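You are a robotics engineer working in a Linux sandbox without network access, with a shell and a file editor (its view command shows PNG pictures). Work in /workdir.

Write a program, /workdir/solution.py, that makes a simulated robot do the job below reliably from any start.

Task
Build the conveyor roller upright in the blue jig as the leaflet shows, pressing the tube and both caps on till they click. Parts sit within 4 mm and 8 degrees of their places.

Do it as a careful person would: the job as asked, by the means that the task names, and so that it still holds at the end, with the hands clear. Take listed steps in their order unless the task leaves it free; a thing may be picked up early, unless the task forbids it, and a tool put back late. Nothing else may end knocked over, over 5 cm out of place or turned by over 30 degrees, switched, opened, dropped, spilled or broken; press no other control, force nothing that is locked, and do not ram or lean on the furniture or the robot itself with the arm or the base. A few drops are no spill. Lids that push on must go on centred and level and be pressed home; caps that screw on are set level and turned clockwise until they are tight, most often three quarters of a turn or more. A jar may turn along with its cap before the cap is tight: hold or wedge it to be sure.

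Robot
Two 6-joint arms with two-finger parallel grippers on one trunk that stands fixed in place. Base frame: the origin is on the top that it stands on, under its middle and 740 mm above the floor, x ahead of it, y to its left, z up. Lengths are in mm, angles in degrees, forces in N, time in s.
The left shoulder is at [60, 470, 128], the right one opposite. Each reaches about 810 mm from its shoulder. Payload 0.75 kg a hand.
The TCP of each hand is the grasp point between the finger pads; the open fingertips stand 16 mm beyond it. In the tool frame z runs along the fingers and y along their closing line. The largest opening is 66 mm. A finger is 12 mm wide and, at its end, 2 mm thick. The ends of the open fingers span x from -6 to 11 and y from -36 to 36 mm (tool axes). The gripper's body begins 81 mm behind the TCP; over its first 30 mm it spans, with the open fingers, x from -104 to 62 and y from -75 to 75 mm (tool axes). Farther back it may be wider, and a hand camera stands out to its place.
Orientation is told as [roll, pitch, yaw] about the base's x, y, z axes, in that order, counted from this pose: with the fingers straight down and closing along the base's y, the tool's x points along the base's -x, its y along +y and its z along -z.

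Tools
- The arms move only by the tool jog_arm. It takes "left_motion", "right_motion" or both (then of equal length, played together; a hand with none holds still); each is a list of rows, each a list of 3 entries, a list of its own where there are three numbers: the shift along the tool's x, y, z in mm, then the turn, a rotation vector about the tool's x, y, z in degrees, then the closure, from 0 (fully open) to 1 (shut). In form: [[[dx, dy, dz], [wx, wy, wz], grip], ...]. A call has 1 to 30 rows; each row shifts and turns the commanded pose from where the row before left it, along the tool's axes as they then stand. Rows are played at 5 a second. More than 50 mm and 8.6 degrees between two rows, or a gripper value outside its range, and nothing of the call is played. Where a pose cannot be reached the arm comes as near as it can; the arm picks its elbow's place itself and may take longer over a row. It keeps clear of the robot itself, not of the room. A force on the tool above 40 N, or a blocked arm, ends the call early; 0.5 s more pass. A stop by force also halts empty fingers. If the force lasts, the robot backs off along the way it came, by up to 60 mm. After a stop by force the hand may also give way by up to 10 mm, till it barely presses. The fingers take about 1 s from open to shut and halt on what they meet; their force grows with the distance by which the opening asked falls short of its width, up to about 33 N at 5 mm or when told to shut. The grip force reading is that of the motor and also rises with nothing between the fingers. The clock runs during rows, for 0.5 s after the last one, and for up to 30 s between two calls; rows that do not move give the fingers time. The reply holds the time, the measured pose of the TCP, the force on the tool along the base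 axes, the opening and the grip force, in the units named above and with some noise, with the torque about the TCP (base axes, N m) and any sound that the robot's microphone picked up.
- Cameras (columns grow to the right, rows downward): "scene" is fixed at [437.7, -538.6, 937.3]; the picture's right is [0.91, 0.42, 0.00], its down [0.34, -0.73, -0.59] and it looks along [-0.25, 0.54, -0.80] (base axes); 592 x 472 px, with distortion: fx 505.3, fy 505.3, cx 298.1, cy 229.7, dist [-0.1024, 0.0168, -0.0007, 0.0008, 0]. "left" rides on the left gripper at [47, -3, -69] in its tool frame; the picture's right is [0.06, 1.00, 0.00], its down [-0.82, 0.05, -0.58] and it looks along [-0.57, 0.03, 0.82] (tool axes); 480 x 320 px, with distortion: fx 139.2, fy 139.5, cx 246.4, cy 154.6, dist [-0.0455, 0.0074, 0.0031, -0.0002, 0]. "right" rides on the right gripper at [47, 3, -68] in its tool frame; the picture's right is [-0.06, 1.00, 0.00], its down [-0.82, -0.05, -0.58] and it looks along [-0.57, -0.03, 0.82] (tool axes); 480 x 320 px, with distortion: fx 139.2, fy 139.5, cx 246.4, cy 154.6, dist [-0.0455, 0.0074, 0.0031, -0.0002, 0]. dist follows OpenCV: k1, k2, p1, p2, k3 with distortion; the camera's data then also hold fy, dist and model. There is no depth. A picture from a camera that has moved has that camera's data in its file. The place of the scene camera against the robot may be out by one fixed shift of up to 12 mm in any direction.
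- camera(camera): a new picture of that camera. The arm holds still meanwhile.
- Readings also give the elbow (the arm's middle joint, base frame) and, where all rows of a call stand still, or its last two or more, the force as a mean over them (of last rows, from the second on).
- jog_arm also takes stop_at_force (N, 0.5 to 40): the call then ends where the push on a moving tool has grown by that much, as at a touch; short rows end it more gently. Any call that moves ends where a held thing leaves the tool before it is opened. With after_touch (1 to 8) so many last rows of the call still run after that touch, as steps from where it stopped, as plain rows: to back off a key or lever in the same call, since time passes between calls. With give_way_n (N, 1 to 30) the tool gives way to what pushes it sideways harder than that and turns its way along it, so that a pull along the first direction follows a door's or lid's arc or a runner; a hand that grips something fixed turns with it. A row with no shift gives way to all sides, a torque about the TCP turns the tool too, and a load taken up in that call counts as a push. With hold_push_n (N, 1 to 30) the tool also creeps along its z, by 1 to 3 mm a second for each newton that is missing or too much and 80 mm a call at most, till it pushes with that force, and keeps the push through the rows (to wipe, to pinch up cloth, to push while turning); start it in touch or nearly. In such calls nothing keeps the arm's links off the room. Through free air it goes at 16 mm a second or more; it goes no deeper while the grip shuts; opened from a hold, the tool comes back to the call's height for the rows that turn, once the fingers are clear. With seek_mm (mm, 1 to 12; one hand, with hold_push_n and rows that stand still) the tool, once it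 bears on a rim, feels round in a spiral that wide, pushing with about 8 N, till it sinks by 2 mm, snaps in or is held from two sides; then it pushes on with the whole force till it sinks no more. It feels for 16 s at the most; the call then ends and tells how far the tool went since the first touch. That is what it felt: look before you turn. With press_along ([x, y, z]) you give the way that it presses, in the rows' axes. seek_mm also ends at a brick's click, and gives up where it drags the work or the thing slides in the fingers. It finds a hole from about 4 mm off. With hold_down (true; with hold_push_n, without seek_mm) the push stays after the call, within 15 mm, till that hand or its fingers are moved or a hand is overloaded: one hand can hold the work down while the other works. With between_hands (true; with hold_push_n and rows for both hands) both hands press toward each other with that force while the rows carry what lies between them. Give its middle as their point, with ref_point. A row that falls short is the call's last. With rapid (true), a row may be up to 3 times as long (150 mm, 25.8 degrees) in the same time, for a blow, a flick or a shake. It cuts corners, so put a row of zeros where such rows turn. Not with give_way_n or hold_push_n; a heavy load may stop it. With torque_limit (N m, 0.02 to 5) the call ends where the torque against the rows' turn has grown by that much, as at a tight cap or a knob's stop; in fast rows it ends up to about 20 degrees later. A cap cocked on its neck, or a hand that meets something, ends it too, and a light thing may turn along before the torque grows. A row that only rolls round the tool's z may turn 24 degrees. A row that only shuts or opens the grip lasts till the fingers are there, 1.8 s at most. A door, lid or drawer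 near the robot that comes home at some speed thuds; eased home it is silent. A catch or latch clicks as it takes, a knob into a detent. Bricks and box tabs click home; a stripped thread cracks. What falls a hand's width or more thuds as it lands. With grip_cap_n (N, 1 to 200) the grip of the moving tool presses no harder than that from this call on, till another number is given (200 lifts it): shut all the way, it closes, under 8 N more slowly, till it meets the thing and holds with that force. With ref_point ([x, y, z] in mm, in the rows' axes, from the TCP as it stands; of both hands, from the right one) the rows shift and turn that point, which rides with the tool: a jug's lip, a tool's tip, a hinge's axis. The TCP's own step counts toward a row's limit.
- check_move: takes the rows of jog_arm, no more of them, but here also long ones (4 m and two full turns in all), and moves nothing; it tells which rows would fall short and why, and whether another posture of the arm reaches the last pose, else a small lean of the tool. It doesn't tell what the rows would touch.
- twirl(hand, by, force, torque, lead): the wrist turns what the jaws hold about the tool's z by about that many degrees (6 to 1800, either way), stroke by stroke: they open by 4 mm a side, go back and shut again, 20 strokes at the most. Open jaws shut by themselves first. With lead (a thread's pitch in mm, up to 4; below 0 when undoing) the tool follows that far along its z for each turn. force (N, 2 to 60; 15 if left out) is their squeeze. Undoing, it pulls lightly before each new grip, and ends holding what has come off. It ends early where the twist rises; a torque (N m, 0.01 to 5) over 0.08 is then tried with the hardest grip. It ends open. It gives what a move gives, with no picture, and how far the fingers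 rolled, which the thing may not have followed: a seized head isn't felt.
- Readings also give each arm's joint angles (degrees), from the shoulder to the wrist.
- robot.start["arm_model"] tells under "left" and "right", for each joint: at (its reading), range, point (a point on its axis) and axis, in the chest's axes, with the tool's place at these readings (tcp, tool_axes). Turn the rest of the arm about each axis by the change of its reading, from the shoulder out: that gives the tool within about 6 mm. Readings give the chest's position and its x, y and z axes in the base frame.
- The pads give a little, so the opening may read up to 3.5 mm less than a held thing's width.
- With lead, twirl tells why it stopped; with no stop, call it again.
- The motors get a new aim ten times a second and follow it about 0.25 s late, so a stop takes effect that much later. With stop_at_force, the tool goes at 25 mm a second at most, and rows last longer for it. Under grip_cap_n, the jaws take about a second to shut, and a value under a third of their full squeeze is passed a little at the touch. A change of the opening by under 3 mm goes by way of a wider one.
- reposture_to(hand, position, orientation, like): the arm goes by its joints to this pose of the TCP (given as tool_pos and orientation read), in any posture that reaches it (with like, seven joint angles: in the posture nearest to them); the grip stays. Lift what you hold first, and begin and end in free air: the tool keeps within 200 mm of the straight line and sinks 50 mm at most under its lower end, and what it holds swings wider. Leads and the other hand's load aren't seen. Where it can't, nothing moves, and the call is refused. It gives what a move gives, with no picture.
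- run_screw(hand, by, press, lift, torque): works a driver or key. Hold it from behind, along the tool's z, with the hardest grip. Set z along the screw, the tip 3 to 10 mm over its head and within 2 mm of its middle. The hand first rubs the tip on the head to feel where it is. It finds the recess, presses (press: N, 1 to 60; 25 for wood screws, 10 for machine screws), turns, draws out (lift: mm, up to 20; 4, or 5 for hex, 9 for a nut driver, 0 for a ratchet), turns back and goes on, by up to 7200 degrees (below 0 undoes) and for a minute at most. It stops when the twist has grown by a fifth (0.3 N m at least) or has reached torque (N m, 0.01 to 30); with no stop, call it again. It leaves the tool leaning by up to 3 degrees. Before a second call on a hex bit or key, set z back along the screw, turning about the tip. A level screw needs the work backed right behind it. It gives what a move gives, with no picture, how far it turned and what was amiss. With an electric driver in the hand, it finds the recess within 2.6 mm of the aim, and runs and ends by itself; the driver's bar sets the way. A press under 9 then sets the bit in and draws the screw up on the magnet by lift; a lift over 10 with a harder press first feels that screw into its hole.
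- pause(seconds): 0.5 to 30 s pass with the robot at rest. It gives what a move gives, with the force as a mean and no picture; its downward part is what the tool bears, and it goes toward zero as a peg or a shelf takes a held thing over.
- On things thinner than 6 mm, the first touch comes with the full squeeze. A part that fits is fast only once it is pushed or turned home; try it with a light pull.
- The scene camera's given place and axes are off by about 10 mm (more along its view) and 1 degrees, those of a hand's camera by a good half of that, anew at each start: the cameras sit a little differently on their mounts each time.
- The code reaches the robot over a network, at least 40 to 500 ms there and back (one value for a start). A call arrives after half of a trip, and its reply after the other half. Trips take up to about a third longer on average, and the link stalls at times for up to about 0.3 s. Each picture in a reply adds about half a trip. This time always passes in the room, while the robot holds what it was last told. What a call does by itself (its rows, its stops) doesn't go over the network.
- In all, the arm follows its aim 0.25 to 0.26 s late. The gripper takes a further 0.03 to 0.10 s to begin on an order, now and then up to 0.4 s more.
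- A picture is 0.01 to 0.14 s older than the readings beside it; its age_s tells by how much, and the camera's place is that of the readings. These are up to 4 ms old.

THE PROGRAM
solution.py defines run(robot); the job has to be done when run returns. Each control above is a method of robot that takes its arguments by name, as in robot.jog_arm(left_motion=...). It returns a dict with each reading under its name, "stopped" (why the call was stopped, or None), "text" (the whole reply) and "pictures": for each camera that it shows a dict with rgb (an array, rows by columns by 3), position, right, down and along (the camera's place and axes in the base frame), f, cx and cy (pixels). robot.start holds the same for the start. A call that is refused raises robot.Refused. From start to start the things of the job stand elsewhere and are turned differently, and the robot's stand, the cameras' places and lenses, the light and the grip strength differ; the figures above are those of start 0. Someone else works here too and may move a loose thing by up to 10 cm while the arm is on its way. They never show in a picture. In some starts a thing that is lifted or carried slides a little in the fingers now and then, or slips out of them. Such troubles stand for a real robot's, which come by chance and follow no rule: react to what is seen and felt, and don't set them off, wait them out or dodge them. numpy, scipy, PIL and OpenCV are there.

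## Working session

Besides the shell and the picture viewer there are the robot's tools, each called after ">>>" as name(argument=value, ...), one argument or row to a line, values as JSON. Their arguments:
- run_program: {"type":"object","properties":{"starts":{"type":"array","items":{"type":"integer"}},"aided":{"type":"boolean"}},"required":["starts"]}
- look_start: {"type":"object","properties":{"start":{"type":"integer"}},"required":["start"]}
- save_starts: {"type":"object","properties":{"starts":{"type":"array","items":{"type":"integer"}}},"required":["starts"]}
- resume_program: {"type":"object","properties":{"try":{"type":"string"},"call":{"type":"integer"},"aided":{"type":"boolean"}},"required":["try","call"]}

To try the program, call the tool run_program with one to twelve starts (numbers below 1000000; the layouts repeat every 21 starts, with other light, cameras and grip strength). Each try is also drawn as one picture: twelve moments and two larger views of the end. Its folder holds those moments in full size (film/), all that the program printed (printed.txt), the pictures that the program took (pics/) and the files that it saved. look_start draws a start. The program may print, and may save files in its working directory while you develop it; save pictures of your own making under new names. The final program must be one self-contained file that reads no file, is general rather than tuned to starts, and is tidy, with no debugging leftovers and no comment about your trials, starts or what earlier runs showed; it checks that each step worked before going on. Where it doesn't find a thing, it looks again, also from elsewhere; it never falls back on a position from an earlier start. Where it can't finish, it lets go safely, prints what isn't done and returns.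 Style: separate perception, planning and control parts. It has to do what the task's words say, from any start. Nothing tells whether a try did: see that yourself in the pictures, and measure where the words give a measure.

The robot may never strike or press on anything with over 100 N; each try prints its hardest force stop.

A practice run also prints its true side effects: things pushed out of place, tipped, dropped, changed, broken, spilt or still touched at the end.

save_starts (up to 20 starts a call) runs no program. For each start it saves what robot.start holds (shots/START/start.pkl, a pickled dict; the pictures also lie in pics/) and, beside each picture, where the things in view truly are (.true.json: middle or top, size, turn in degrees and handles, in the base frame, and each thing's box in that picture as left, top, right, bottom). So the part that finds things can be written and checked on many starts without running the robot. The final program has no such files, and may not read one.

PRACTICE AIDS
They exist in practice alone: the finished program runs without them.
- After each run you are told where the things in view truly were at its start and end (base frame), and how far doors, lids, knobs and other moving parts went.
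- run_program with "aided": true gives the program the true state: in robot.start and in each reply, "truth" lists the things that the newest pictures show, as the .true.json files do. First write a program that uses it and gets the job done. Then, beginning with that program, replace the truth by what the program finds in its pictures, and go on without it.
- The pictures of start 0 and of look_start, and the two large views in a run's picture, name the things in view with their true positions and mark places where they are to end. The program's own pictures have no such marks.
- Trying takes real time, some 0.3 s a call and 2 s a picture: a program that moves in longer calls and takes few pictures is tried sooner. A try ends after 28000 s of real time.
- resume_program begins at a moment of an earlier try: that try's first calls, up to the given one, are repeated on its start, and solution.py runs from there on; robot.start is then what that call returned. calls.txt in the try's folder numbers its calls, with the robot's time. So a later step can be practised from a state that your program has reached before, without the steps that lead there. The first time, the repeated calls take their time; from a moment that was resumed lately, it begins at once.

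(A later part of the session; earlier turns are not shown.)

```bash
cd /workdir/dev; cat src/33_track.py src/35_spot.py src/37_survey.py
```

```text
# ---------------------------------------------------------------------------------------------
# Perception: measuring things against the hand
# ---------------------------------------------------------------------------------------------

WELL_SEEN = 0.42      # share of an outline that has to lie on edges


def covariance_of(*spreads):
    return np.diag(np.hstack(spreads) ** 2.0)


def best_fit(scene, fitted, usual, wide):
    """The fit within the usual covariance, unless that is poor and one within the wide one is clearly better."""
    fit = Fit(scene, fitted, usual).solve()
    if wide is None or fit.share > 0.68:
        return fit
    other = Fit(scene, fitted, wide).solve()
    return other if other.merit > fit.merit + 0.08 * fit.shown.sum() else fit


class Eye:
    """A hand's camera: where it sits on the gripper (`mount`), and how that is turned against its readings (`skew`)."""

    def __init__(self, picture, reading):
        self.nominal = self.mount = reading.inverse() @ View(picture).camera
        self.skew = Pose()
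        self.skews = []              # as measured in other postures

    def forget_posture(self):
        """Goes back to the skew that is usual for this hand."""
        self.skews = self.skews + [rotvec(self.skew.R)]
        self.skew = Pose(R=turn(np.median(self.skews, 0)))

    def view(self, picture, opening):
        view = View(picture)
        view.eye, view.reading, view.fingers = self, view.camera @ self.nominal.inverse(), Fingers(opening)
        self.place(view)
        return view

    def place(self, view):
        view.tool = view.reading @ self.skew
        view.camera = view.tool @ self.mount

    def calibrate(self, views):
        """Finds the mount from the fingers in the pictures. Returns whether they showed well."""
        def mount(depth, x):
            return self.nominal @ Pose(x[:3] + vec(0, 0, depth), turn(x[3:]))

        def fit(depth):
            return Fit(lambda x: [(view, mount(depth, x), [(view.fingers, Pose())]) for view in views], 1,
                       covariance_of(5, 5, 2, [0.4] * 3)).solve(strong=50.0)

        fits = {depth: fit(depth) for depth in range(-24, 25, 4)}
        depth = max(fits, key=lambda depth: fits[depth].merit)
        self.mount = mount(depth, fits[depth].x)
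        for view in views:
            self.place(view)
        return fits[depth].share > 0.8


class Target:
    """Bodies that stand one on the other, followed from picture to picture as one arm's readings place them.

    Unknown are their common shift and yaw, the skew of the hand, and the lean and the rise of each body.
    """

    def __init__(self, eye, bodies, spread):
        eye.forget_posture()
        self.eye, self.bodies = eye, [bodies[0]]
        self.last = self.fit = None      # the reading and the fit of the last picture taken in
        self.covariance = covariance_of(spread, spread, 4, 6, 1.4, 1.4, 1.0, 0.05, 0.05, 0.05)
        for body in bodies[1:]:
            self.add(body)

    def add(self, body, lean=0.6, rise=0.3):
        self.bodies = self.bodies + [body]
        self.covariance = block_diag(self.covariance, covariance_of(lean, lean, rise))

    def remove_last(self):
        self.bodies, self.covariance = self.bodies[:-1], self.covariance[:-3, :-3]

    @property
    def base(self):
        return self.bodies[0][1]

    @property
    def last_pose(self):
        return self.bodies[-1][1]

    @property
    def last_shape(self):
        return self.bodies[-1][0]

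    def pose_of(self, shape):
        return dict(self.bodies)[shape]

    def gate_of(self, shape):
        return self.pose_of(shape).apply(shape.gate * UP)

    def placed(self, x):
        pivot = self.bodies[0][0].middle(self.base)
        return [(shape, pose.turned(vec(*own[:2], x[3] * (k == 0)), pivot).shifted(x[:3] + own[2] * UP))
                for k, ((shape, pose), own) in enumerate(zip(self.bodies, x[7:].reshape(-1, 3)))]

    def drift(self, reading):
        """What the readings' errors may have changed by since the last picture."""
        step = Pose() if self.last is None else self.last.inverse() @ reading
        way = norm(step.p) + 3 * norm(rotvec(step.R))
        return covariance_of([0.2 + 0.015 * way] * 3, 0, [0.08 + 0.004 * way] * 3, [0] * 3 * len(self.bodies))

    def update(self, view, load=None, key=None):
        """Takes in a picture, if the bodies show well in it and the `key` shape among them. Returns whether they did."""
        in_hand = [(view.fingers, Pose())] + ([(load.part.shape, load.pose)] if load else [])

        def skew(x):
            return self.eye.skew @ Pose(R=turn(x[4:7]))

        def scene(x):
            tool = view.reading @ skew(x)
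            return [(view, tool @ self.eye.mount, self.placed(x) + [(shape, tool @ pose) for shape, pose in in_hand])]

        covariance = self.covariance + self.drift(view.reading)
        doubt = covariance_of(5, 5, 4, 5, 2, 2, 0, [0] * 3 * len(self.bodies))
        fit = best_fit(scene, len(self.bodies), covariance, covariance + doubt if key else None)
        keys = [k for k, (shape, _) in enumerate(self.bodies) if shape is key]
        if fit.share < WELL_SEEN or (fit.support[keys] < 0.75 * WELL_SEEN).any():
            return False
        self.bodies, self.eye.skew = self.placed(fit.x), skew(fit.x)
        self.covariance, self.last, self.fit = fit.covariance, view.reading, fit
        return True


class Load:
    """A part in the fingers, with its pose in the tool frame."""

    def __init__(self, part, pose):
        self.part, self.pose = part, pose

    @property
    def points(self):
        return self.pose.apply(self.part.shape.hull)

    @property
    def slant(self):
        return float(slant_of(self.pose.axis, np.eye(3)))

    def update(self, view):
        """Measures how the part sits now, for it may have slid. Returns whether it showed well."""
        def pose(slide, x):
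            return self.pose.shifted(-slide * self.pose.axis).turned(x[3:], PADS).shifted(x[:3])

        def fit(slide):
            return best_fit(lambda x: [(view, view.eye.mount, [(self.part.shape, pose(slide, x)), (view.fingers, Pose())])],
                            1, covariance_of(1.5, 0.6, 2, 1.2, 2, 1.2), None if slide else covariance_of(5, 0.8, 7, 2, 8, 2))

        spare = self.part.shape.height - self.pose.local(PADS)[2]
        fits = {slide: fit(slide) for slide in np.arange(0, max(spare, 1), 11)}
        slide = max(fits, key=lambda slide: fits[slide].merit - 4 * (slide > 0))
        if fits[slide].share < WELL_SEEN:
            return False
        self.pose = pose(slide, fits[slide].x)
        return True


# ---------------------------------------------------------------------------------------------
# Perception: spotting things on the bench by their colour and silhouette
# ---------------------------------------------------------------------------------------------

WITHIN_REACH = vec([-130, -520], [760, 1000])
WORK_AREA = vec([-130, -440], [700, 600])      # beyond it stand the things of other jobs
AROUND = np.array([[np.cos(a), np.sin(a)] for a in np.radians(np.arange(0, 360, 30))])


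def ramp(x, zero, one):
    return np.clip((x - zero) / (one - zero), 0, 1)


def colour_classes(rgb, seen):
    """How well each pixel fits each class; colours are judged against the green of the bench."""
    logs = cv2.GaussianBlur(np.log(rgb.astype(np.float32) + 6), (0, 0), 0.5)

    def tones(values):
        return values[..., 0] - values[..., 1], values[..., 2] - values[..., 1], values.mean(-1)

    red, blue, light = tones(logs)
    green = (red + blue < -0.18) & (red < -0.02) & (light > 3.9)
    red, blue, light = tones(logs - (np.median(logs[green], 0) if green.sum() > 200 else vec(4.83, 5.0, 4.83)))
    neutral = ramp(red, 0.07, 0.12) * ramp(red, 0.38, 0.28) * ramp(blue - red, 0.18, 0.1) * ramp(blue - red, -0.3, -0.2)
    classes = np.zeros((DARK + 1,) + light.shape, np.float32)
    classes[SEEN] = 1
    classes[BENCH] = ramp(red, 0.13, 0.08) * ramp(abs(blue), 0.19, 0.13) * ramp(light, -1.0, -0.65)
    classes[OTHER] = 1 - classes[BENCH]
    classes[BLUE] = ramp(blue - red, 0.1, 0.2) * ramp(blue, 0.14, 0.22)
    classes[YELLOW] = ramp(red, 0.05, 0.15) * ramp(blue, -0.12, -0.3)
    classes[RED] = ramp(red, 0.4, 0.6) * ramp(blue, -0.3, -0.15)
    classes[WHITE] = neutral * ramp(light, -0.3, 0.0) * ramp(blue - red, 0.0, -0.05)
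    classes[PAPER] = cv2.morphologyEx(classes[WHITE], cv2.MORPH_CLOSE, np.ones((17, 17))) * classes[OTHER]
    classes[GREY] = neutral * ramp(light, 0.2, 0.0) * ramp(light, -1.2, -0.9)
    classes[BLACK] = ramp(light, -0.65, -0.95)
    classes[DARK] = np.maximum(neutral * ramp(light, 0.2, 0.0), ramp(light, -0.4, -0.7) * ramp(red, 0.6, 0.4))
    return np.pad(classes * seen, ((0, 0), (1, 1), (1, 1)))


class Colours:
    """A picture's colour classes, leaving out what the given bodies (shape, pose) hide."""

    def __init__(self, view, hiders=()):
        self.view = view
        columns, rows = np.meshgrid(np.arange(1.5, view.size[0], 4), np.arange(1.5, view.size[1], 4))
        rays = view.rays(np.stack([columns, rows], -1).reshape(-1, 2)) @ view.camera.R.T
        points = view.camera.p + rays * (view.camera.p[2] / np.maximum(-rays[:, 2:], 0.2))
        seen = np.ones(len(points), bool)
        for shape, pose in hiders:
            seen &= ~shape.hides(pose.local(points), pose.local(view.camera.p), 3.0)
        seen = cv2.resize(seen.reshape(rows.shape).astype(np.float32), view.rgb.shape[1::-1])
        self.classes = colour_classes(view.rgb, seen)

    def pixels(self, points):
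        return self.view.project(self.view.camera.local(points))

    def at(self, pixels, colour):
        index = np.clip(pixels + 1.5, 0, self.view.size + 1).astype(int)
        return self.classes[colour, index[..., 1], index[..., 0]]

    def match(self, shape, attitude, places):
        """For the shape in that attitude at each of the places: the shares of it that are in sight, and of its colour."""
        points, normals, colours = shape.skin
        pixels = self.pixels(places[:, None] + attitude.apply(points))
        area = (unit(self.view.camera.p - places - attitude.p) @ attitude.R @ normals.T).clip(min=0)
        seen = (area * self.at(pixels, SEEN)).sum(1) + 1e-6
        return seen / area.sum(1), (area * self.at(pixels, colours)).sum(1) / seen

    def likeness(self, shape, attitude, places):
        """From 0 to 1: how much the picture looks as if the shape lay in that attitude at each of the places."""
        in_sight, within = self.match(shape, attitude, places)
        hull = self.pixels(places[:, None] + attitude.apply(shape.hull))
        corners = np.take_along_axis(hull, (hull @ AROUND.T).argmax(1)[..., None], 1)
        sides = np.roll(corners, -1, 1) - corners
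        length = np.linalg.norm(sides, axis=-1) + 1e-6
        margin = 1.2 + 0.025 * np.ptp(corners, axis=1).min(1)[:, None, None]
        rim = corners + margin * sides[..., ::-1] * vec(1, -1) / length[..., None]
        rim = np.stack([rim + share * sides for share in (0.2, 0.5, 0.8)])
        free = (length * self.at(rim, BENCH)).sum((0, 2))
        foreign = (length * (self.at(rim, OTHER) - self.at(rim, shape.colour))).sum((0, 2))
        around = (free + 0.5 * np.minimum(foreign, free)) / ((length * self.at(rim, SEEN)).sum((0, 2)) + 1e-6)
        return within * around * ramp(in_sight, 0.5, 0.9)

    def spot(self, shape, attitudes, allowed, most=2):
        """The likeliest sightings of the shape among the places that `allowed` passes, best first."""
        step = max(shape.radius / 2.5, 4.0)
        places = np.stack(np.meshgrid(*(np.arange(a, b, step) for a, b in WITHIN_REACH.T), [0.0]), -1).reshape(-1, 3)
        probes = self.pixels(places[:, None] + circle(0.8 * shape.radius, shape.radius / 2, 5)[0])
        places = places[self.at(probes, shape.colour).max(1) > 0.5]
        places = places[allowed(places)]
        if not len(places):
            return []
        scores = np.array([self.likeness(shape, attitude, places) for attitude in attitudes])
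        sightings = []
        while len(sightings) < most and scores.max() > 0.2:
            k, i = np.unravel_index(scores.argmax(), scores.shape)
            near = places[i] + level_grid(step, step, step / 4)
            fine = self.likeness(shape, attitudes[k], near)
            place = near[fine > fine.max() - 0.02].mean(0)
            sight = place - self.view.camera.p
            sightings.append(Sighting(attitudes[k].shifted(place), place, fine.max(), 0.025 * (sight @ sight) / -sight[2]))
            scores[:, np.linalg.norm(places - place, axis=1) < 50] = 0
        return sightings


Sighting = namedtuple("Sighting", "pose place score error")


def standing(yaws=(0,)):
    return [Pose(R=turn(yaw * UP)) for yaw in yaws]


def lying(shape, yaws, tilts):
    return [shape.resting(swivel(yaw, tilt)) for yaw in yaws for tilt in tilts]


def possible_attitudes(shape):
    """The ways in which a part that has fallen may have come to rest."""
    if shape is SPINDLE:
        return lying(shape, range(0, 180, 3), shape.tilts)
    if shape is TUBE:
        return standing() + lying(shape, range(0, 180, 15), shape.tilts)
    return standing() + lying(shape, range(0, 360, 30), shape.tilts) + [shape.flipped(Pose())]


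def agreed(sightings):
    """The sighting that most of the others bear out, moved to their mean place, with their summed merit."""
    best = None
    for one in sightings:
        group = [s for s in sightings if norm(s.place - one.place) < 15 + 1.5 * max(s.error, one.error)]
        merit = sum(s.score ** 3 for s in group)
        weights = [s.score ** 3 / s.error ** 2 for s in group]
        lead, place = group[int(np.argmax(weights))], np.average([s.place for s in group], 0, weights)
        if best is None or merit > best.score:
            best = Sighting(lead.pose.shifted(place - lead.place), place, merit, lead.error)
    return best


def spot_leaflet(pictures):
    """The pose of the leaflet that fits all the pictures (as Colours) best, and how well it fits."""
    def fit(yaw, places, count, gap):
        across, upward = np.linspace(-0.9, 0.9, count + 1), np.linspace(0.08, 0.92, count)
        inner, outer = (np.vstack([LEAFLET.on_face(vec(-1, 1) * (1 + out / 210), upward),
                                   LEAFLET.on_face(across, [-out / 300, 1 + out / 300])]) for out in (-gap, gap))
        R, total = turn(yaw * UP), 0
        for picture in pictures:
            facing = (picture.view.camera.p - places - R @ LEAFLET.FOOT) @ (R @ LEAFLET.NORMAL) > 0
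            face, within, beyond = (picture.pixels(places[:, None] + points @ R.T)
                                    for points in (LEAFLET.on_face(across, upward), inner, outer))
            border = picture.at(within, PAPER) * (picture.at(beyond, SEEN) + picture.at(beyond, BENCH) - 2 * picture.at(beyond, PAPER))
            total = total + facing * (border.mean(1) + (0.3 * picture.at(face, WHITE) - picture.at(face, BENCH)).mean(1))
        return total.max(), yaw, places[total.argmax()]

    everywhere = level_grid(600, 400, 40) + vec(100, 0, 0)
    best = max((fit(yaw, everywhere, 3, 35) for yaw in range(0, 360, 12)), key=lambda f: f[0])
    for half in (100, 50, 25):
        places = best[2] + level_grid(half, half, half / 5)
        best = max((fit(best[1] + k * half / 25, places, 8, half / 4) for k in range(-4, 5)), key=lambda f: f[0])
    return Pose(best[2], turn(best[1] * UP)), best[0]


# ---------------------------------------------------------------------------------------------
# Perception: what stands where on the bench
# ---------------------------------------------------------------------------------------------

SURE = 0.5        # likeness from which a sighting is believed
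PLAIN = 0.75      # and from which there is no need to look further


def colours_of(view, hiders=()):
    return Colours(view, list(hiders) + ([(view.fingers, view.tool)] if view.eye else []))


def off_the_robot(places):
    x, y = places[:, 0], places[:, 1]
    return (np.hypot(x, y) > 50) & (np.hypot(np.maximum(x - 60, 0), abs(y) - 470) > 110)


def in_work_area(places):
    return off_the_robot(places) & ((places[:, :2] > WORK_AREA[0]) & (places[:, :2] < WORK_AREA[1])).all(1)


def attitudes_of(shape):
    return standing({JIG: range(0, 90, 10), HOLDER: range(0, 180, 30)}.get(shape, (0,)))


def adjust(views, sightings):
    """Corrects the cameras and the hands' skews so that the views agree; returns the place of each shape.

    `sightings` lists for each shape (index of the view, sighting).
    """
    eyes = list(dict.fromkeys(view.eye for view in views))
    spread = np.hstack([[4, 4, 3, 3, 3, 3] if eye else [10, 10, 10, 0.7, 0.7, 0.7] for eye in eyes] + [0.3] * 3 * len(views))
    heights = [shape.plate[2] if shape.plate else shape.height / 2 for shape in sightings]
    rays = [(k, i, unit(views[i].camera.local(s.place + heights[k] * UP)), s.score)
            for k, group in enumerate(sightings.values()) for i, s in group]

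    def parts_of(x):
        shared, own, places = np.split(x, [6 * len(eyes), len(spread)])
        return dict(zip(eyes, shared.reshape(-1, 6))), own.reshape(-1, 3), places.reshape(-1, 2)

    def cameras(shared, own):
        for view, wobble in zip(views, own):
            change = Pose(shared[view.eye][:3], turn(shared[view.eye][3:] + wobble))
            yield view.tool @ change @ view.eye.mount if view.eye else view.camera @ change

    def misfit(x):
        shared, own, places = parts_of(x)
        poses = list(cameras(shared, own))
        off = np.array([(unit(poses[i].local([*places[k], heights[k]])) - ray) * score / 0.006 for k, i, ray, score in rays])
        return np.r_[(off / (1 + (off * off).sum(1, keepdims=True) / 4) ** 0.25).ravel(), x[:len(spread)] / spread]

    guess = [np.mean([s.place[:2] for _, s in group], 0) for group in sightings.values()]
    shared, own, places = parts_of(least_squares(misfit, np.hstack([0 * spread] + guess), max_nfev=15).x)
    for view, camera in zip(views, list(cameras(shared, own))):
        view.camera = camera
    for eye in filter(None, eyes):
        eye.skew = eye.skew @ Pose(R=turn(shared[eye][3:]))
    return {shape: vec(*place, 0) for shape, place in zip(sightings, places)}


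def spot_all(pictures):
    """The poses of the jig, the holder and the standing parts that the pictures (as Colours) show, by shape."""
    sightings, poses = {}, {}
    for shape in [JIG, HOLDER] + [part.shape for part in PARTS[1:]]:
        seen = [(i, s) for i, picture in enumerate(pictures) for s in picture.spot(shape, attitudes_of(shape), in_work_area)]
        best = agreed([s._replace(error=2 * s.error) for _, s in seen])
        group = [(i, s) for i, s in seen if s.score > 0.9 * SURE and norm(s.place - best.place) < 25 + 3 * s.error]
        if group:
            sightings[shape], poses[shape] = group, best.pose
    places = adjust([picture.view for picture in pictures], sightings) if sightings else {}
    return {shape: Pose(place, poses[shape].R) for shape, place in places.items()}


def spot_near(picture, shape, attitudes, place, within, taken=(), least=SURE):
    """The best sighting within that distance of the place and not on the `taken` bodies, if it can be believed."""
    def allowed(places):
        near = np.linalg.norm((places - place)[:, :2], axis=1) < within
        return near & off_the_robot(places) & (gap_to(places + 10 * UP, taken) > 0)

    return next((s for s in picture.spot(shape, attitudes, allowed, most=1) if s.score > least), None)


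def spot_lost(picture, shape, taken, mirages):
    """Sightings of the shape in any attitude, with bench around it, other than on the `taken` bodies and at the `mirages`."""
    def allowed(places):
        fresh = np.all([np.linalg.norm((places - mirage)[:, :2], axis=1) > 25 for mirage in mirages], 0)
        around = picture.pixels(places[:, None] + circle(shape.radius + 22, 0, 12)[0])
        on_bench = picture.at(around, BENCH).sum(1) > 0.4 * picture.at(around, SEEN).sum(1) + 0.5
        return fresh & on_bench & off_the_robot(places) & (gap_to(places + 15 * UP, taken) > 0)

    return [s for s in picture.spot(shape, possible_attitudes(shape), allowed) if s.score > 0.8 * SURE]


def thread_contrast(picture, pose):
    """How plainly a lying spindle shows the dark band of its thread, between tip and shaft, near the foot of that pose."""
    along, across = np.meshgrid(np.arange(-30.0, 56), np.arange(-3.0, 4))
    points = pose.p + along[..., None] * pose.axis + across[..., None] * np.cross(UP, pose.axis)
    light = sample(picture.view.tones, picture.pixels(points)).mean(-1).max(0)
    return max(min(light[k:k + 3].max(), light[k + 19:k + 25].mean()) - light[k + 6:k + 15].mean() for k in range(60))


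def recognise_spindle(pictures, place):
    """The pose of the spindle that lies near that place, its foot at the threaded end, or None."""
    sightings = [(picture, spot_near(picture, SPINDLE, possible_attitudes(SPINDLE), place, 45, least=PLAIN)) for picture in pictures]
    ends = [(thread_contrast(picture, pose), pose) for picture, sighting in sightings if sighting
            for pose in (sighting.pose, SPINDLE.flipped(sighting.pose))]
    return max(ends, key=lambda end: end[0])[1] if ends else None


def recognise(pictures, shape, place):
    """The pose of a part near that place, in the attitude whose outline fits one hand's pictures best, or None."""
    if shape is SPINDLE:
        return recognise_spindle(pictures, place)
    best, pose = 0, None
    for attitude in possible_attitudes(shape):
        sighting = spot_near(pictures[0], shape, [attitude], place, 45, least=0.6 * SURE)
        if sighting:
            target = Target(copy(pictures[0].view.eye), [(shape, sighting.pose)], 4)
            fits = [target.fit for picture in pictures if target.update(picture.view)]
            merit = sum(fit.merit for fit in fits)
            if merit > best and max(fit.share for fit in fits) > 0.52:
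                best, pose = merit, target.base
    return pose


def shows_colour(view, shape, pose):
    """Whether the picture has the shape's colours where it is supposed to be."""
    view.eye.place(view)
    return colours_of(view).match(shape, Pose(R=pose.R), pose.p[None])[1][0] > 0.55
```

```bash
cd /workdir/dev; cat src/40_plan.py src/50_arm.py
```

```text
# ---------------------------------------------------------------------------------------------
# Planning: what stands where, how to grip, and which way to go
# ---------------------------------------------------------------------------------------------

MAST = [(vec(0, 0, 0), vec(0, 0, 20), 45), (vec(0, 0, 20), vec(-4, 0, 90), 36),
        (vec(0, 0, 80), vec(-105, 0, 400), 23), (vec(-105, 0, 400), vec(-150, 0, 720), 26)]
BASE_BOXES = [(vec(-120, y, 30), vec(0, y, 30), 55) for y in (-470, 470)]
ARM_BASE = Shape([(110, 0, 16), (72, 16, 150)], DARK)
GRIPPER = np.array([(x, y, -97, 16) for x in (-88, -54, -20, 14, 46) for y in (-59, -30, 0, 30, 59)
                    if abs(y) < 40 or -30 < x < 30]
                   + [(46, 0, -78, 22), (-80, 0, -125, 34), (0, 0, -125, 45), (0, 0, -165, 40)], float)
FINGER = vec([4, 2, 11, 6], [2, 4, -1, 9], [1, 8, -16, 12], [0, 14, -33, 16], [-2, 20, -53, 21], [-2, 20, -72, 23])
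YAWS = np.arange(-165.0, 181, 15)
SLANTS = np.arange(-180.0, 180, 5)
MOUNTABLE = (SLANTS >= -40) & (SLANTS <= 60)
HANGING = 170.0      # where a fallen spindle is gripped, so that it swings upright as it is lifted
DETOUR = 6.0         # the cost of putting a part down and gripping it again
APPROACH = 24.0      # how far above its first gate a part is brought up


class Cell:
    """What is known about the things on the bench."""

    def __init__(self):
        self.jig = self.holder = self.leaflet = None
        self.loose = {}              # part: its pose, for the parts that lie about
        self.mounted = []            # the parts that are home in the jig

    def stack(self, jig=None):
        jig = jig or self.jig
        return [(JIG, jig)] + [(part.shape, jig.shifted(part.seat * UP)) for part in self.mounted]

    def surroundings(self, without=None):
        """All bodies (shape, pose) other than the stack and the part left out."""
        bodies = [(HOLDER, self.holder), (LEAFLET, self.leaflet)]
        bodies += [(part.shape, pose) for part, pose in self.loose.items() if part != without]
        return [body for body in bodies if body[1] is not None]


def rod_distance(points, a, b):
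    share = np.clip((points - a) @ (b - a) / ((b - a) @ (b - a)), 0, 1)
    return np.linalg.norm(points - a - share[..., None] * (b - a), axis=-1)


def gap_to(points, bodies, rods=()):
    """How far the points are from the nearest of the bodies and rods (end, end, radius)."""
    gaps = [shape.distance(pose.local(points)) for shape, pose in bodies]
    gaps += [rod_distance(points, a, b) - radius for a, b, radius in rods]
    return np.min(gaps, 0) if gaps else np.full(points.shape[:-1], np.inf)


def slant_of(axis, R):
    """The lean that a hand with axes R would need, for a part gripped with that axis to stand upright."""
    return np.degrees(np.arctan2(-R[..., 0] @ axis, -R[..., 2] @ axis))


def tip_depth(lean):
    """How far the fingertips reach below the pads."""
    lean = np.radians(np.minimum(abs(lean), 60))
    return 7 * np.cos(lean) + 5 * np.sin(lean)


def gripping(part, pose, yaw, lean, along=None):
    """The stance(s) in which the part is gripped when it has that pose, so far `along` its axis.

    Unless told, a part that stands is gripped for mounting, and one that has fallen is gripped for turning it over.
    """
    yaw, lean = np.broadcast_arrays(yaw, lean)
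    if along is None:
        along = part.tips + tip_depth(lean) if pose.stands else HANGING if part.shape is SPINDLE else part.shape.height / 2
    pads = pose.p + (along + 0 * lean)[..., None] * pose.axis
    pads[..., 2] = np.maximum(pads[..., 2], part.shape.bottom(pose) + tip_depth(lean) + 1.5)
    return np.concatenate([pads - hand_axes(yaw, lean) @ PADS, yaw[..., None], lean[..., None]], -1)


def raised(stance, by):
    return stance + np.multiply.outer(by, vec(0, 0, 1, 0, 0)).reshape(np.shape(by) + (1,) * (stance.ndim - 1) + (5,))


def wide_for(part):
    """The opening with which the fingers go past the part."""
    return min(2 * part.shape.radius + 22, MAX_OPENING)


def hover_rise(part, pose):
    """How far above the grip the hand takes its first look."""
    return 75.0 + max(part.shape.height - part.tips - 16, 0) * pose.stands


def clear_rise(part, pose):
    """How far above the grip the fingertips are just clear of the part."""
    shape = part.shape
    return 9.0 + (shape.height - part.tips if pose.stands else shape.middle(pose)[2] - shape.bottom(pose) + 8)


def yaw_for(pose, yaw):
    """The yaw nearest to the given one at which the fingers close across a part with that pose."""
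    return yaw + wrap(2 * (azimuth(pose.axis) - yaw)) / 2 if pose.lies else yaw


def peep_shift(part, yaw, lean):
    """The level shift of the hand that lets its camera see past a held part to what lies under it."""
    if part.shape is SPINDLE:      # its shiny foot only shows well against the jig's plate
        far = np.interp(lean, (-20, 0, 30), (34, 28, 17))
    else:
        far = part.shape.radius + np.interp(lean, (-50, 0, 15, 30), (54, 14, 14, -10))
    return swivel(yaw, 0)[..., 0] * np.asarray(far)[..., None]


def lowest_foot(part, slant):
    """How low the hand can take the part's foot: to its seat, or till the spindle nears the palm."""
    return np.maximum(part.seat, SPINDLE_TOP - 80 - part.tips - tip_depth(slant))


def repetition(stances, tried):
    """The cost of being like stances that didn't work before."""
    gaps = (stances - earlier for earlier in tried)
    return sum(4 * np.exp(-(np.linalg.norm(gap[..., :2], axis=-1) / 50) ** 2 - (wrap(gap[..., 3]) / 30) ** 2
                          - (gap[..., 4] / 15) ** 2) for gap in gaps)


class Planner:
    """Judges stances and ways for one arm.

    `skew` is how its hand truly stands against its readings; `rods` stand for the other arm;
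    `slack` scales what is kept in reserve from the joints' limits and from things.
    """

    def __init__(self, side, kin, skew, rods, cell, slack=1.0):
        self.side, self.kin, self.skew, self.cell, self.slack = side, kin, skew, cell, slack
        self.rods = MAST + BASE_BOXES + rods
        self.bases = [(ARM_BASE, Pose(kin.shoulder * vec(1, side, 0))) for side in (-1, 1)]

    def assess(self, stances, opening, bodies, straddled=(), load=None):
        """Joint angles and least clearance at the stances.

        The fingers may be close to the `straddled` bodies. `load` holds points of a held part, in the tool frame.
        """
        tool = pose_of(stances)
        q = self.kin.joints(tool @ self.skew.inverse())
        elbow, wrist, _ = self.kin.links(q)
        forearm = wrist[..., None, :] + np.linspace(0, 1, 7)[:, None] * (elbow - wrist)[..., None, :]
        spheres = np.vstack([GRIPPER] + [(FINGER + vec(0, opening / 2, 0, 0)) * vec(1, side, 1, 1) for side in (-1, 1)]
                            + ([] if load is None else [np.c_[load, 0 * load[:, 0]]]))
        centres = tool.p[..., None, :] + spheres[:, :3] @ np.swapaxes(tool.R, -1, -2)
        gripper = centres[..., :len(GRIPPER), :]
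        gaps = [gap_to(centres, list(bodies) + self.bases, self.rods) - spheres[:, 3],
                3 * (gap_to(gripper, straddled) - GRIPPER[:, 3]) + 4, gripper[..., 2] - GRIPPER[:, 3],
                gap_to(forearm, list(bodies) + list(straddled), self.rods) - 32]
        return q, np.concatenate(gaps, -1).min(-1)

    def strain(self, q, gap):
        """The cost of being near the joints' limits and near things."""
        margin = self.kin.margin(q)
        return (np.maximum(14 - margin, 0) / 4) ** 2 + (np.maximum(35 - gap, 0) / 7) ** 2

    def cost(self, stances, opening, bodies, straddled=()):
        """The cost of going through the stances (first index), infinite where that can't be done."""
        q, gap = self.assess(stances, opening, bodies, straddled)
        _, _, _, yaw, lean = np.moveaxis(self.kin.polar(stances[0]), -1, 0)
        ease = (yaw / 70) ** 2 + (lean / np.where(lean > 0, 17, 10)) ** 2 + (yaw * lean / 1200) ** 2
        possible = ((self.kin.margin(q) > 4 * self.slack) & (gap > 6 * self.slack)).all(0) & (np.ptp(q, axis=0).max(-1) < 100)
        return np.where(possible, self.strain(q, gap).max(0) + ease, np.inf)

    def holds(self, part, pose, slants=SLANTS, along=None, tried=()):
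        """For each slant, the best stance for taking the part up or putting it down in that pose, and its cost."""
        yaws = azimuth(pose.axis) + vec(0, 180) if pose.lies else YAWS
        leans = wrap(slants[:, None] - slant_of(UP if part.shape is SPINDLE else pose.axis, hand_axes(yaws, 0)))
        stances, costs = gripping(part, pose, yaws, leans, along), np.full(leans.shape, np.inf)
        usable = (leans > -52) & (leans < 62)
        if usable.any():
            rises = vec(0, 0.3, 1, 2.6 if part.shape is SPINDLE and pose.lies else 0.6) * hover_rise(part, pose)
            costs[usable] = self.cost(raised(stances[usable], rises), wide_for(part),
                                      self.cell.surroundings(part) + self.cell.stack(), [(part.shape, pose)])
        costs += repetition(stances, tried)
        return stances[np.arange(len(slants)), costs.argmin(1)], costs.min(1)

    def viewpoints(self, part, place, tried=()):
        """Two stances for a close look at a part near that place, from above and from further back, and their cost."""
        yaw, lean = (a.ravel() for a in np.meshgrid(YAWS, np.arange(-10.0, 31, 10)))
        height = 75 + np.clip(part.shape.height, 45, 100)
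        stances = np.array([np.c_[place + height * UP - (back + 2 * lean[:, None]) * swivel(yaw, 0)[..., 0], yaw, lean]
                            for back in (0, 50)])
        costs = self.cost(stances, MAX_OPENING, self.cell.surroundings(part) + self.cell.stack()) + repetition(stances[0], tried)
        return stances[:, costs.argmin()], costs.min()

    def mounts(self, part, slants, tried=()):
        """For each slant, the best yaw for putting the part on the stack, and its cost."""
        slants = np.asarray(slants, float)[:, None]
        above = gripping(part, self.cell.jig.shifted((part.entry + APPROACH) * UP), YAWS, slants)
        peeping, lowest, leaving = above.copy(), above.copy(), above.copy()
        peeping[..., :3] += peep_shift(part, YAWS, slants)
        lowest[..., 2] += lowest_foot(part, slants) - part.entry - APPROACH
        leaving[..., 2] = OVER_STACK
        costs = self.cost(np.stack([above, peeping, (above + lowest) / 2, lowest, leaving]), wide_for(part),
                          self.cell.surroundings(part), self.cell.stack()) + repetition(above, tried)
        return YAWS[costs.argmin(1)], np.where(abs(slants[:, 0]) < 80, costs.min(1), np.inf)

    def headroom(self, stance, opening, load=None):
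        """How far the hand can go straight up from the stance."""
        rises = np.arange(0.0, 300, 5)
        bodies = [body for body in self.cell.surroundings() if body[0] is LEAFLET]
        q, gap = self.assess(raised(stance, rises), opening, bodies, load=load)
        margin = self.kin.margin(q)
        return rises[np.cumprod((margin > min(2, margin[0] - 1)) & (gap > min(10, gap[0] - 2))).sum() - 1]

    def route(self, start, goal, opening, bodies, load=None):
        """Legs (arrays of stances) from one stance to another that keep clear of things, or None."""
        ends = self.kin.polar(np.array([start, goal]))
        ways = []
        for height in (0, 130, 190, 250, 300, 340):
            for radius in (900, 500, 430, 360, 290):
                vias = ends.clip(max=vec(radius, 999, 999, 999, 999), min=vec(0, -999, height, -999, -999))
                ways += [[ends[0], *vias, ends[1]], [ends[0], *vias * vec(1, 1, 1, 0, 0) + vec(0, 0, 0, 0, 10), ends[1]]]
        ways = np.unique(ways, axis=0)
        counts = (8, 22, 8)
        paths = self.kin.stance(np.concatenate(
            [np.linspace(ways[:, k], ways[:, k + 1], count, axis=1) for k, count in enumerate(counts)], 1))
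        q, gap = self.assess(paths, opening, bodies, load=load)
        steps = np.diff(paths, axis=1)
        level = np.linalg.norm(steps[..., :2], axis=-1)
        length = np.hypot(level, steps[..., 2]) + 1.5 * abs(steps[..., 3:]).sum(-1)
        # Loose parts may have been moved since they were seen, so level travel is better done above them all.
        ceiling = max([0] + [shape.height for shape, _ in bodies if shape in (PULLEY, TUBE, BEARING_CAP)]) + 25
        under = 16 if load is None else max(load[:, 2].max(), 16)
        low = ramp(paths[:, 1:, 2] - under, ceiling, ceiling - 50)
        cost = (length * (1 + 1.5 * self.strain(q, gap)[:, 1:]) + 2 * level * low).sum(1)
        margin = self.kin.margin(q)
        safe = ((gap.min(1) > np.minimum(12, gap[:, [0, -1]].min(1) - 2))
                & (margin.min(1) > np.minimum(1, margin[:, [0, -1]].min(1) - 1))
                & (abs(np.diff(q, axis=1)).max((1, 2)) < 50))
        if not safe.any():
            return None
        best = paths[np.where(safe, cost, np.inf).argmin()]
        return [leg for leg in np.split(best, np.cumsum(counts)[:-1]) if abs(leg[-1] - leg[0]).max() > 0.5]


# A move takes a part, gripped as if it had `pose`, either `direct` to the stack or to a rest on the bench.
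Move = namedtuple("Move", "cost side pose stance direct")
# A rest is a pose on the bench, with the costs of holding the part there (by side and slant) and of going on from there.
Rest = namedtuple("Rest", "pose holds onward")


def free_places(cell, part, near, on_bench):
    """Some roomy places on the bench, well apart, for setting the part down."""
    places = level_grid(200, 360, 20) + vec(220, 0, 0)
    bases = [(ARM_BASE, Pose([60, side * 470, 0])) for side in (-1, 1)]
    room = np.minimum(*(gap_to(places + z * UP, cell.surroundings(part) + cell.stack() + bases, MAST) for z in (5, 100)))
    merit = np.minimum(room, 90) - 0.1 * np.linalg.norm(places - cell.jig.p, axis=1) - 0.1 * np.linalg.norm(places - near, axis=1)
    merit[(room < max(part.shape.radius, part.shape.height / 2) + 22) | ~on_bench(places)] = -np.inf
    while np.isfinite(merit.max()):
        place = places[merit.argmax()]
        merit[np.linalg.norm(places - place, axis=1) < 70] = -np.inf
        yield place


def mount_costs(planners, part):
    """By side and slant, the cost of putting the part on the stack."""
    costs = np.full((len(planners), len(SLANTS)), np.inf)
    costs[:, MOUNTABLE] = [planner.mounts(part, SLANTS[MOUNTABLE])[1] for planner in planners]
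    return costs


def rest_costs(rests):
    """By side and slant, the cost of going on by way of the best of the rests."""
    return np.min([rest.holds + rest.onward for rest in rests], 0) if rests else np.inf


def rests_for(planners, part, near, on_bench):
    """The rests for a part: standing, from where it goes to the stack, and lying, from where it is stood up."""
    def holds(pose, along=None):
        return np.array([planner.holds(part, pose, along=along)[1] for planner in planners])

    def rests(attitudes, onward):
        for pose in (attitude.shifted(place) for place in places for attitude in attitudes):
            yield Rest(pose, holds(pose, part.shape.height / 2), DETOUR + min((holds(pose) + onward).min(), 500))

    places = list(islice(free_places(planners[0].cell, part, near, on_bench), 7))
    upright = list(rests(standing(), mount_costs(planners, part)))
    return upright + list(rests(lying(part.shape, range(0, 360, 30), part.shape.tilts[:1]), rest_costs(upright)))


def next_move(planners, part, on_bench, tried=()):
    """The next move for a loose part: straight to the stack if that goes well, else by way of the bench."""
    def moves(onward, direct):
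        for held in (pose, part.shape.flipped(pose)) if part.reversible and pose.lies else (pose,):
            stances, costs = zip(*(planner.holds(part, held, tried=tried) for planner in planners))
            costs = np.array(costs) + onward
            side, slant = np.unravel_index(costs.argmin(), costs.shape)
            yield Move(costs[side, slant], planners[side].side, held, stances[side][slant], direct)

    pose = planners[0].cell.loose[part]
    options = list(moves(mount_costs(planners, part) if pose.stands or part.shape is SPINDLE else np.inf, True))
    if options[0].cost > 10 and part.shape is not SPINDLE:
        options += moves(rest_costs(rests_for(planners, part, pose.p, on_bench)), False)
    best = min(options, key=lambda move: move.cost)
    return best if np.isfinite(best.cost) else None

# ---------------------------------------------------------------------------------------------
# Control: moving an arm with soft, sticky joints
# ---------------------------------------------------------------------------------------------

class Mishap(Exception):
    """A step didn't work out."""


class Link:
    """Calls the robot, and counts the latches that are heard to snap shut and to pop open."""

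    def __init__(self, robot):
        self.robot, self.start = robot, robot.start
        self.snaps = self.pops = 0

    def call(self, tool, **arguments):
        try:
            reply = getattr(self.robot, tool)(**arguments)
        except self.robot.Refused as refusal:
            raise Mishap(f"the robot refused: {refusal}") from None
        heard = str(reply.get("heard"))
        self.snaps += heard.count("snap") + heard.count("click")
        self.pops += heard.count("pop")
        return reply

    def picture(self, camera):
        return self.call("camera", camera=camera)["pictures"][camera]


class Friction:
    """Belief about each joint's dead band: its middle (reading minus command) and its half width.

    Outside the band a joint follows its command; inside, it only creeps toward the middle.
    """

    USUAL = vec(0.2, 1.0, 0.6, 0.2, 0.35, 0.3)
    CREEP = vec(0.16, 0.06, 0.14, 0.22, 0.2, 0.2)      # share of the way per second
    WANDER = vec(1.0, 3.0, 2.0, 1.0, 1.5, 1.0)         # how much a change of posture shifts the middle
    STILL = vec(0.02, 0.05, 0.05, 0.05, 0.05, 0.1)     # errors that are let be

    def __init__(self):
        self.middles = np.arange(-4, 4.01, 0.04)[None, None, :]
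        scales = np.exp(np.linspace(-0.8, 0.8, 11))
        self.widths = self.USUAL[:, None, None] * scales[None, :, None]
        self.width_prior = np.exp(-0.5 * (np.log(scales) / 0.3) ** 2)[None, :, None]
        self.reset(0.3)

    def reset(self, spread):
        self.belief = np.tile(self.width_prior * np.exp(-0.5 * (self.middles / spread) ** 2), (6, 1, 1))
        self.belief /= self.belief.sum((1, 2), keepdims=True)

    def response(self, pull, seconds):
        held = np.clip(pull, -self.widths, self.widths)
        return pull - held * np.exp(-self.CREEP * seconds)[:, None, None]

    def learn(self, before, old_command, waited, command, after, travelled):
        """Takes in that the joints went from `before` to `after`, the tool having come `travelled` mm."""
        fresh = 1 - np.exp(-travelled / 400 - 0.01)
        for j in range(6):
            blurred = cv2.GaussianBlur(self.belief[j], (0, 1), (0.03 + 0.0008 * travelled * self.WANDER[j]) / 0.04, sigmaY=0.01)
            self.belief[j] = (1 - fresh) * blurred + fresh * blurred.sum(0) * self.width_prior[0] / self.width_prior.sum()
        q = before[:, None, None]
        if travelled < 15:
            q = q + self.response(old_command[:, None, None] + self.middles - q, waited)
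        q = q + self.response(command[:, None, None] + self.middles - q, 1.0)
        self.belief = self.belief / (1 + ((q - after[:, None, None]) / (0.16 if travelled < 15 else 0.3)) ** 2) ** 3 + 1e-12
        self.belief /= self.belief.sum((1, 2), keepdims=True)

    @property
    def middle(self):
        return (self.belief * self.middles).sum((1, 2))

    def command(self, goal, now, boldness):
        """Joint command that should bring the joints from `now` to `goal`."""
        width, way = (self.belief * self.widths).sum((1, 2)), goal - now
        lead = np.minimum(np.maximum(abs(way) - self.STILL, 0) * (1 / self.CREEP - 1), width * (1 - self.CREEP))
        return goal + np.sign(way) * lead * boldness - self.middle


class Arm:
    """Moves one arm to poses as its joints read them."""

    BEARING = 12.0      # N of upward force; friction alone reads less

    def __init__(self, link, side):
        self.link, self.side = link, side
        self.reply = link.start
        self.kin = Kinematics(self.reply["arm_model"][side], vec(0, 0, self.reply["chest position"][2]))
        self.friction = Friction()
        self.sent = self.pose                # the pose last commanded
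        self.closure = 0.0

    @property
    def pose(self):
        angles = self.reply[self.side + "_orientation"]
        return Pose(self.reply[self.side + "_tool_pos"],
                    Rotation.from_euler("xyz", angles, degrees=True).as_matrix() @ FINGERS_DOWN)

    @property
    def opening(self):
        return float(self.reply[self.side + "_gripper_width"])

    @property
    def push(self):
        """How hard the tool seems to press down."""
        return float(self.reply[self.side + "_contact_force"][2])

    def call(self, tool, **arguments):
        self.reply = self.link.call(tool, **arguments)
        return self.reply

    def play(self, poses, rest=0, **options):
        """Commands the poses, one a row. Returns why the arm stopped early, or None."""
        rows, last = [], self.sent
        for pose in poses:
            step = last.inverse() @ pose
            count = 1 + int(max(norm(step.p) / 48, norm(rotvec(step.R)) / 8.4))
            step = Pose().toward(step, 1 / count)
            rows += [[step.p.tolist(), rotvec(step.R).tolist(), self.closure]] * count
            for _ in range(count):
                last = last @ step
        rows += [[[0, 0, 0], [0, 0, 0], self.closure]] * rest
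        for first in range(0, len(rows), 30):
            stopped = self.call("jog_arm", **{self.side + "_motion": rows[first:first + 30]}, **options)["stopped"]
            if stopped:
                self.anchor()
                return stopped
        self.sent = last
        return None

    def anchor(self):
        """Sets the command to where the arm is, for the robot may have shifted it by itself."""
        self.sent = self.pose
        try:
            self.call("reposture_to", hand=self.side, position=self.reply[self.side + "_tool_pos"],
                      orientation=self.reply[self.side + "_orientation"], like=self.reply[self.side + "_joint angles"])
        except Mishap:
            self.friction.reset(1.0)

    def move(self, goals, speed=25.0, learn=True, boldness=1.0):
        """Goes through the poses in straight lines, at `speed` mm a row."""
        last, poses, travelled = self.pose, [], 0.0
        began, old_command = self.reply["time"], self.kin.joints(self.sent)
        before = q = self.kin.joints(last)
        for goal in goals:
            length = max(norm(goal.p - last.p), norm(rotvec(last.R.T @ goal.R)) * speed / 6.0, 1e-6)
            count = int(np.ceil(length / speed))
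            for i in range(count):
                before, q = q, self.kin.joints(last.toward(goal, (i + 1) / count))
                poses.append(self.kin.forward(self.friction.command(q, before, boldness)))
            last, travelled = goal, travelled + length
        stopped = self.play(poses)
        if learn and not stopped and self.push < self.BEARING:
            waited = max(self.reply["time"] - began - 0.2 * len(poses) - 0.9, 0)
            self.friction.learn(before, old_command, waited, self.kin.joints(self.sent), self.kin.joints(self.pose), travelled)
        return stopped

    def grip(self, opening):
        self.closure = float(np.clip(1 - opening / MAX_OPENING, 0, 1))
        return self.play([], rest=2)
```

```bash
cd /workdir/dev; cat src/60_hand.py
```

```text
# ---------------------------------------------------------------------------------------------
# Control: what one hand can do
# ---------------------------------------------------------------------------------------------

class Hand:
    """An arm with its camera. Its poses are true ones: the readings with the skew taken out."""

    HELD_UP = 4.5       # mm behind its command, at which a sinking hand bears on something
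    LIGHT = 3.0         # N of grip, in which the spindle swings but doesn't slide
    PRESSING = 25.0     # N, at which the fingers begin to slide on a part

    def __init__(self, link, side):
        self.link, self.arm = link, Arm(link, side)
        self.eye = Eye(link.start["pictures"][side], self.arm.pose)
        self.load = None
        self.snaps = 0               # that had been heard when the load was gripped

    @property
    def pose(self):
        return self.arm.pose @ self.eye.skew

    @property
    def foot(self):
        return self.pose.apply(self.load.pose.p)

    @property
    def bulk(self):
        return self.load.points if self.load else None

    @property
    def clicked(self):
        return self.link.snaps > self.snaps

    def look(self):
        return self.eye.view(self.link.picture(self.arm.side), self.arm.opening)

    def watch(self, target, key=None):
        """Measures the load and the target anew; with a `key` shape, that has to show well."""
        view = self.look()
        # Right over a hole, the hole's edge would be taken for the spindle's foot.
        if self.load and (key or self.load.part.shape is not SPINDLE) and not self.load.update(view):
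            self.check(self.arm.play([], rest=2))
            if key:
                raise Mishap(f"the {self.load.part.name} doesn't show in the fingers")
        if not target.update(view, self.load, key) and key:
            raise Mishap("the camera doesn't show what was expected")
        return view

    def check(self, stopped):
        if self.load and (stopped or self.arm.opening < self.load.part.width - 5):
            self.arm.play([], rest=5)
            if self.arm.opening < 4:
                name, self.load = self.load.part.name, None
                raise Mishap(f"the {name} left the fingers")
        if stopped:
            raise Mishap(f"the arm stopped: {stopped}")

    def go(self, *poses, **options):
        self.check(self.arm.move([pose @ self.eye.skew.inverse() for pose in poses], **options))

    def follow(self, legs):
        for leg in legs:
            stride = max(1, int(22 / (np.linalg.norm(np.diff(leg, axis=0) * vec(1, 1, 1, 4, 4), axis=1).max() + 1e-6)))
            self.go(*(pose_of(stance) for stance in leg[:0:-stride][::-1]))

    def settle(self, goal, aside, upward=4.0):
        """Brings the load's foot, or else the pads, that near to where they are with the hand at the goal."""
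        point = self.load.pose.p if self.load else PADS
        for boldness in 0.85 ** np.arange(6):
            miss = self.pose.apply(point) - goal.apply(point)
            near = norm(miss[:2]) < aside and abs(miss[2]) < upward and norm(rotvec(self.pose.R.T @ goal.R)) < 1.5
            if near or self.arm.push > self.arm.BEARING:
                return
            self.go(goal, speed=12.0, boldness=boldness)

    def relax(self):
        """Takes the strain off the joints, so that they neither creep nor press."""
        self.go(self.pose, learn=False)

    def rise(self, by, step=20.0):
        self.go(self.pose.shifted(by * UP), speed=step, learn=False)

    def lower(self, goal, step, learn=True):
        """Sinks straight to the goal, a step at a time. Returns False where something holds the hand up."""
        height = self.pose.p[2] - goal.p[2]
        for left in np.linspace(height, 0, max(int(np.ceil(height / step)), 1) + 1)[1:]:
            before = self.pose.p[2]
            self.go(goal.shifted(left * UP), learn=learn)
            behind, sunk = self.pose.p[2] - goal.p[2] - left, before - self.pose.p[2]
            if behind > self.HELD_UP / (2 if self.arm.push > self.arm.BEARING else 1) and sunk < 0.6 * step:
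                return False
        return True

    def open(self, opening):
        self.load = None
        self.check(self.arm.grip(opening))

    def grasp(self, part, target, yaw, lean):
        """Closes in on the part, one of the target's bodies, from above, looking again on the way, and grips it."""
        def grip():
            pose = target.pose_of(part.shape)
            return pose_of(gripping(part, pose, yaw_for(pose, yaw), lean))

        clear = clear_rise(part, target.pose_of(part.shape)) * UP
        self.go(grip().shifted(clear), speed=12.0)
        self.watch(target, target.last_shape)
        self.settle(grip().shifted(clear), 2.5)
        if not self.lower(grip(), 10.0):
            raise Mishap(f"the fingers can't get down to the {part.name}")
        self.watch(target, target.last_shape)
        for _ in range(3):
            self.settle(grip(), 1.2, 1.2)
            self.relax()
            if self.pose.p[2] > grip().p[2] - 1.5:
                break
        if part.shape is SPINDLE and target.last_pose.lies:      # it is so thin that the bench has to be felt
            self.lower(self.pose.shifted(-10 * UP), 2.5, learn=False)
            self.relax()
        pose, self.snaps = self.pose.inverse() @ target.pose_of(part.shape), self.link.snaps
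        self.check(self.arm.grip(0))
        widest = part.width if target.pose_of(part.shape).stands else 2 * part.shape.radius
        if not part.width - 5.3 < self.arm.opening < widest + 3.7:
            raise Mishap(f"the fingers missed the {part.name}")
        self.load = Load(part, pose.shifted(vec(0, -pose.apply(pose.local(PADS)[2] * UP)[1], 0)))

    def lift(self):
        """Lifts the load off the bench. The spindle is eased out of its holder, and goes high as it may have slid."""
        start, spindle = self.pose, self.load.part.shape is SPINDLE
        if spindle and (start @ self.load.pose).lies:
            self.swing_up()
        else:
            for height in (5, 10, 15, 20, 25, 30, 45, 95) if spindle else (8, 45):
                self.go(start.shifted(height * UP), speed=10.0)
        self.load.update(self.look())

    def swing_up(self):
        """Lifts a lying spindle by one end, in a grip so light that it swings upright."""
        try:
            self.check(self.arm.play([], rest=5, grip_cap_n=self.LIGHT))
            self.go(self.pose.shifted((HANGING + 45) * UP), speed=10.0)
            self.check(self.arm.play([], rest=5))
        finally:
            self.arm.play([], rest=5, grip_cap_n=200)
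        self.load.pose = self.load.pose.turned(rotvec(swing(self.load.pose.axis, self.pose.R[2])), PADS)

    def holding(self, foot, yaw):
        """The pose in which the hand holds its load upright with its foot at that point."""
        R = hand_axes(yaw, self.load.slant)
        R = swing(R @ self.load.pose.axis, UP) @ R
        return Pose(foot - R @ self.load.pose.p, R)

    def peep(self, stack, yaw):
        """Looks past the load at the first gate, from close by."""
        part = self.load.part
        foot = stack.gate_of(part.gates[0]) + 20 * UP + peep_shift(part, yaw, self.load.slant)
        self.go(self.holding(foot, yaw), speed=12.0)
        self.watch(stack, part.gates[0])

    def depth_in(self, stack, gate):
        """How far past the gate the load is taken before it is pushed home."""
        return min(14.0, stack.gate_of(gate)[2] - stack.base.p[2] - self.load.part.seat - 5)

    def is_through(self, stack, gate):
        way = stack.gate_of(gate) - self.foot
        return self.clicked or (way[2] > self.depth_in(stack, gate) - 3 and norm(way[:2]) < 12)

    def enter(self, stack, gate, yaw):
        """Sets the load over the gate by eye, and takes it down till it is in or is held up."""
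        def over(height):
            return self.holding(stack.gate_of(gate) + height * UP, yaw)

        if gate is self.load.part.gates[0]:
            self.go(over(18), speed=10.0)
        elif not self.lower(over(13), 10.0):
            return
        self.watch(stack)
        if self.lower(over(6), 4.5):
            self.settle(over(5), 1.1)
            self.lower(over(-self.depth_in(stack, gate)), 3.5, learn=False)

    def feel_in(self):
        """Lets the load, which bears on a rim, feel for the way in."""
        self.relax()
        if not self.arm.play([], rest=3, hold_push_n=10, seek_mm=5, press_along=(-self.arm.sent.R[2]).tolist()):
            self.arm.anchor()
        self.check(None)

    def thread(self, stack, yaw):
        """Takes the load down through the gates that are still ahead of it."""
        part = self.load.part
        for gate in part.gates:
            for attempt in range(3):
                if self.is_through(stack, gate):
                    break
                if attempt:
                    self.rise(stack.gate_of(gate)[2] + 20 - self.foot[2], 10.0)
                    if gate is part.gates[0]:
                        self.peep(stack, yaw)
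                self.enter(stack, gate, yaw)
                if part.shape is not SPINDLE and not self.is_through(stack, gate):      # the spindle would only swivel
                    self.feel_in()
            if not self.is_through(stack, gate):
                raise Mishap(f"the {part.name} doesn't go on")

    def push_home(self, stack):
        """Takes the load down the stack to its seat, and presses it till it clicks if it is to.

        A harder or sideways push can pry an earlier latch open, so the push grows slowly and is kept in line.
        """
        part, start = self.load.part, self.pose
        depth = self.foot[2] - stack.base.p[2] - lowest_foot(part, self.load.slant)
        if depth > 10:
            self.lower(start.shifted((7 - depth) * UP), 10.0, learn=False)
        for _ in range(0 if part.shape is PULLEY else 30):
            way = start.p - self.pose.p
            if self.clicked or way[2] > depth + 7 or self.arm.push > (self.PRESSING if part.clicks else self.arm.BEARING):
                return
            self.check(self.arm.play([self.arm.sent.shifted(vec(*0.6 * way[:2].clip(-2, 2), -1.5))]))

    def let_go(self, height):
        """Opens, and goes straight up till the hand is at that height."""
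        opening = wide_for(self.load.part)
        self.relax()
        self.open(opening)
        self.rise(max(height - self.pose.p[2], 10), 15.0)
        self.arm.anchor()

    def set_down(self):
        """Lowers the load till the bench bears it, and lets go. Returns its pose."""
        part = self.load.part
        self.lower(self.pose.shifted((12 - part.shape.bottom(self.pose @ self.load.pose)) * UP), 10.0)
        self.lower(self.pose.shifted(-24 * UP), 3.5, learn=False)
        pose = self.pose @ self.load.pose
        self.let_go(self.pose.p[2] + hover_rise(part, pose))
        return part.shape.grounded(pose)
```

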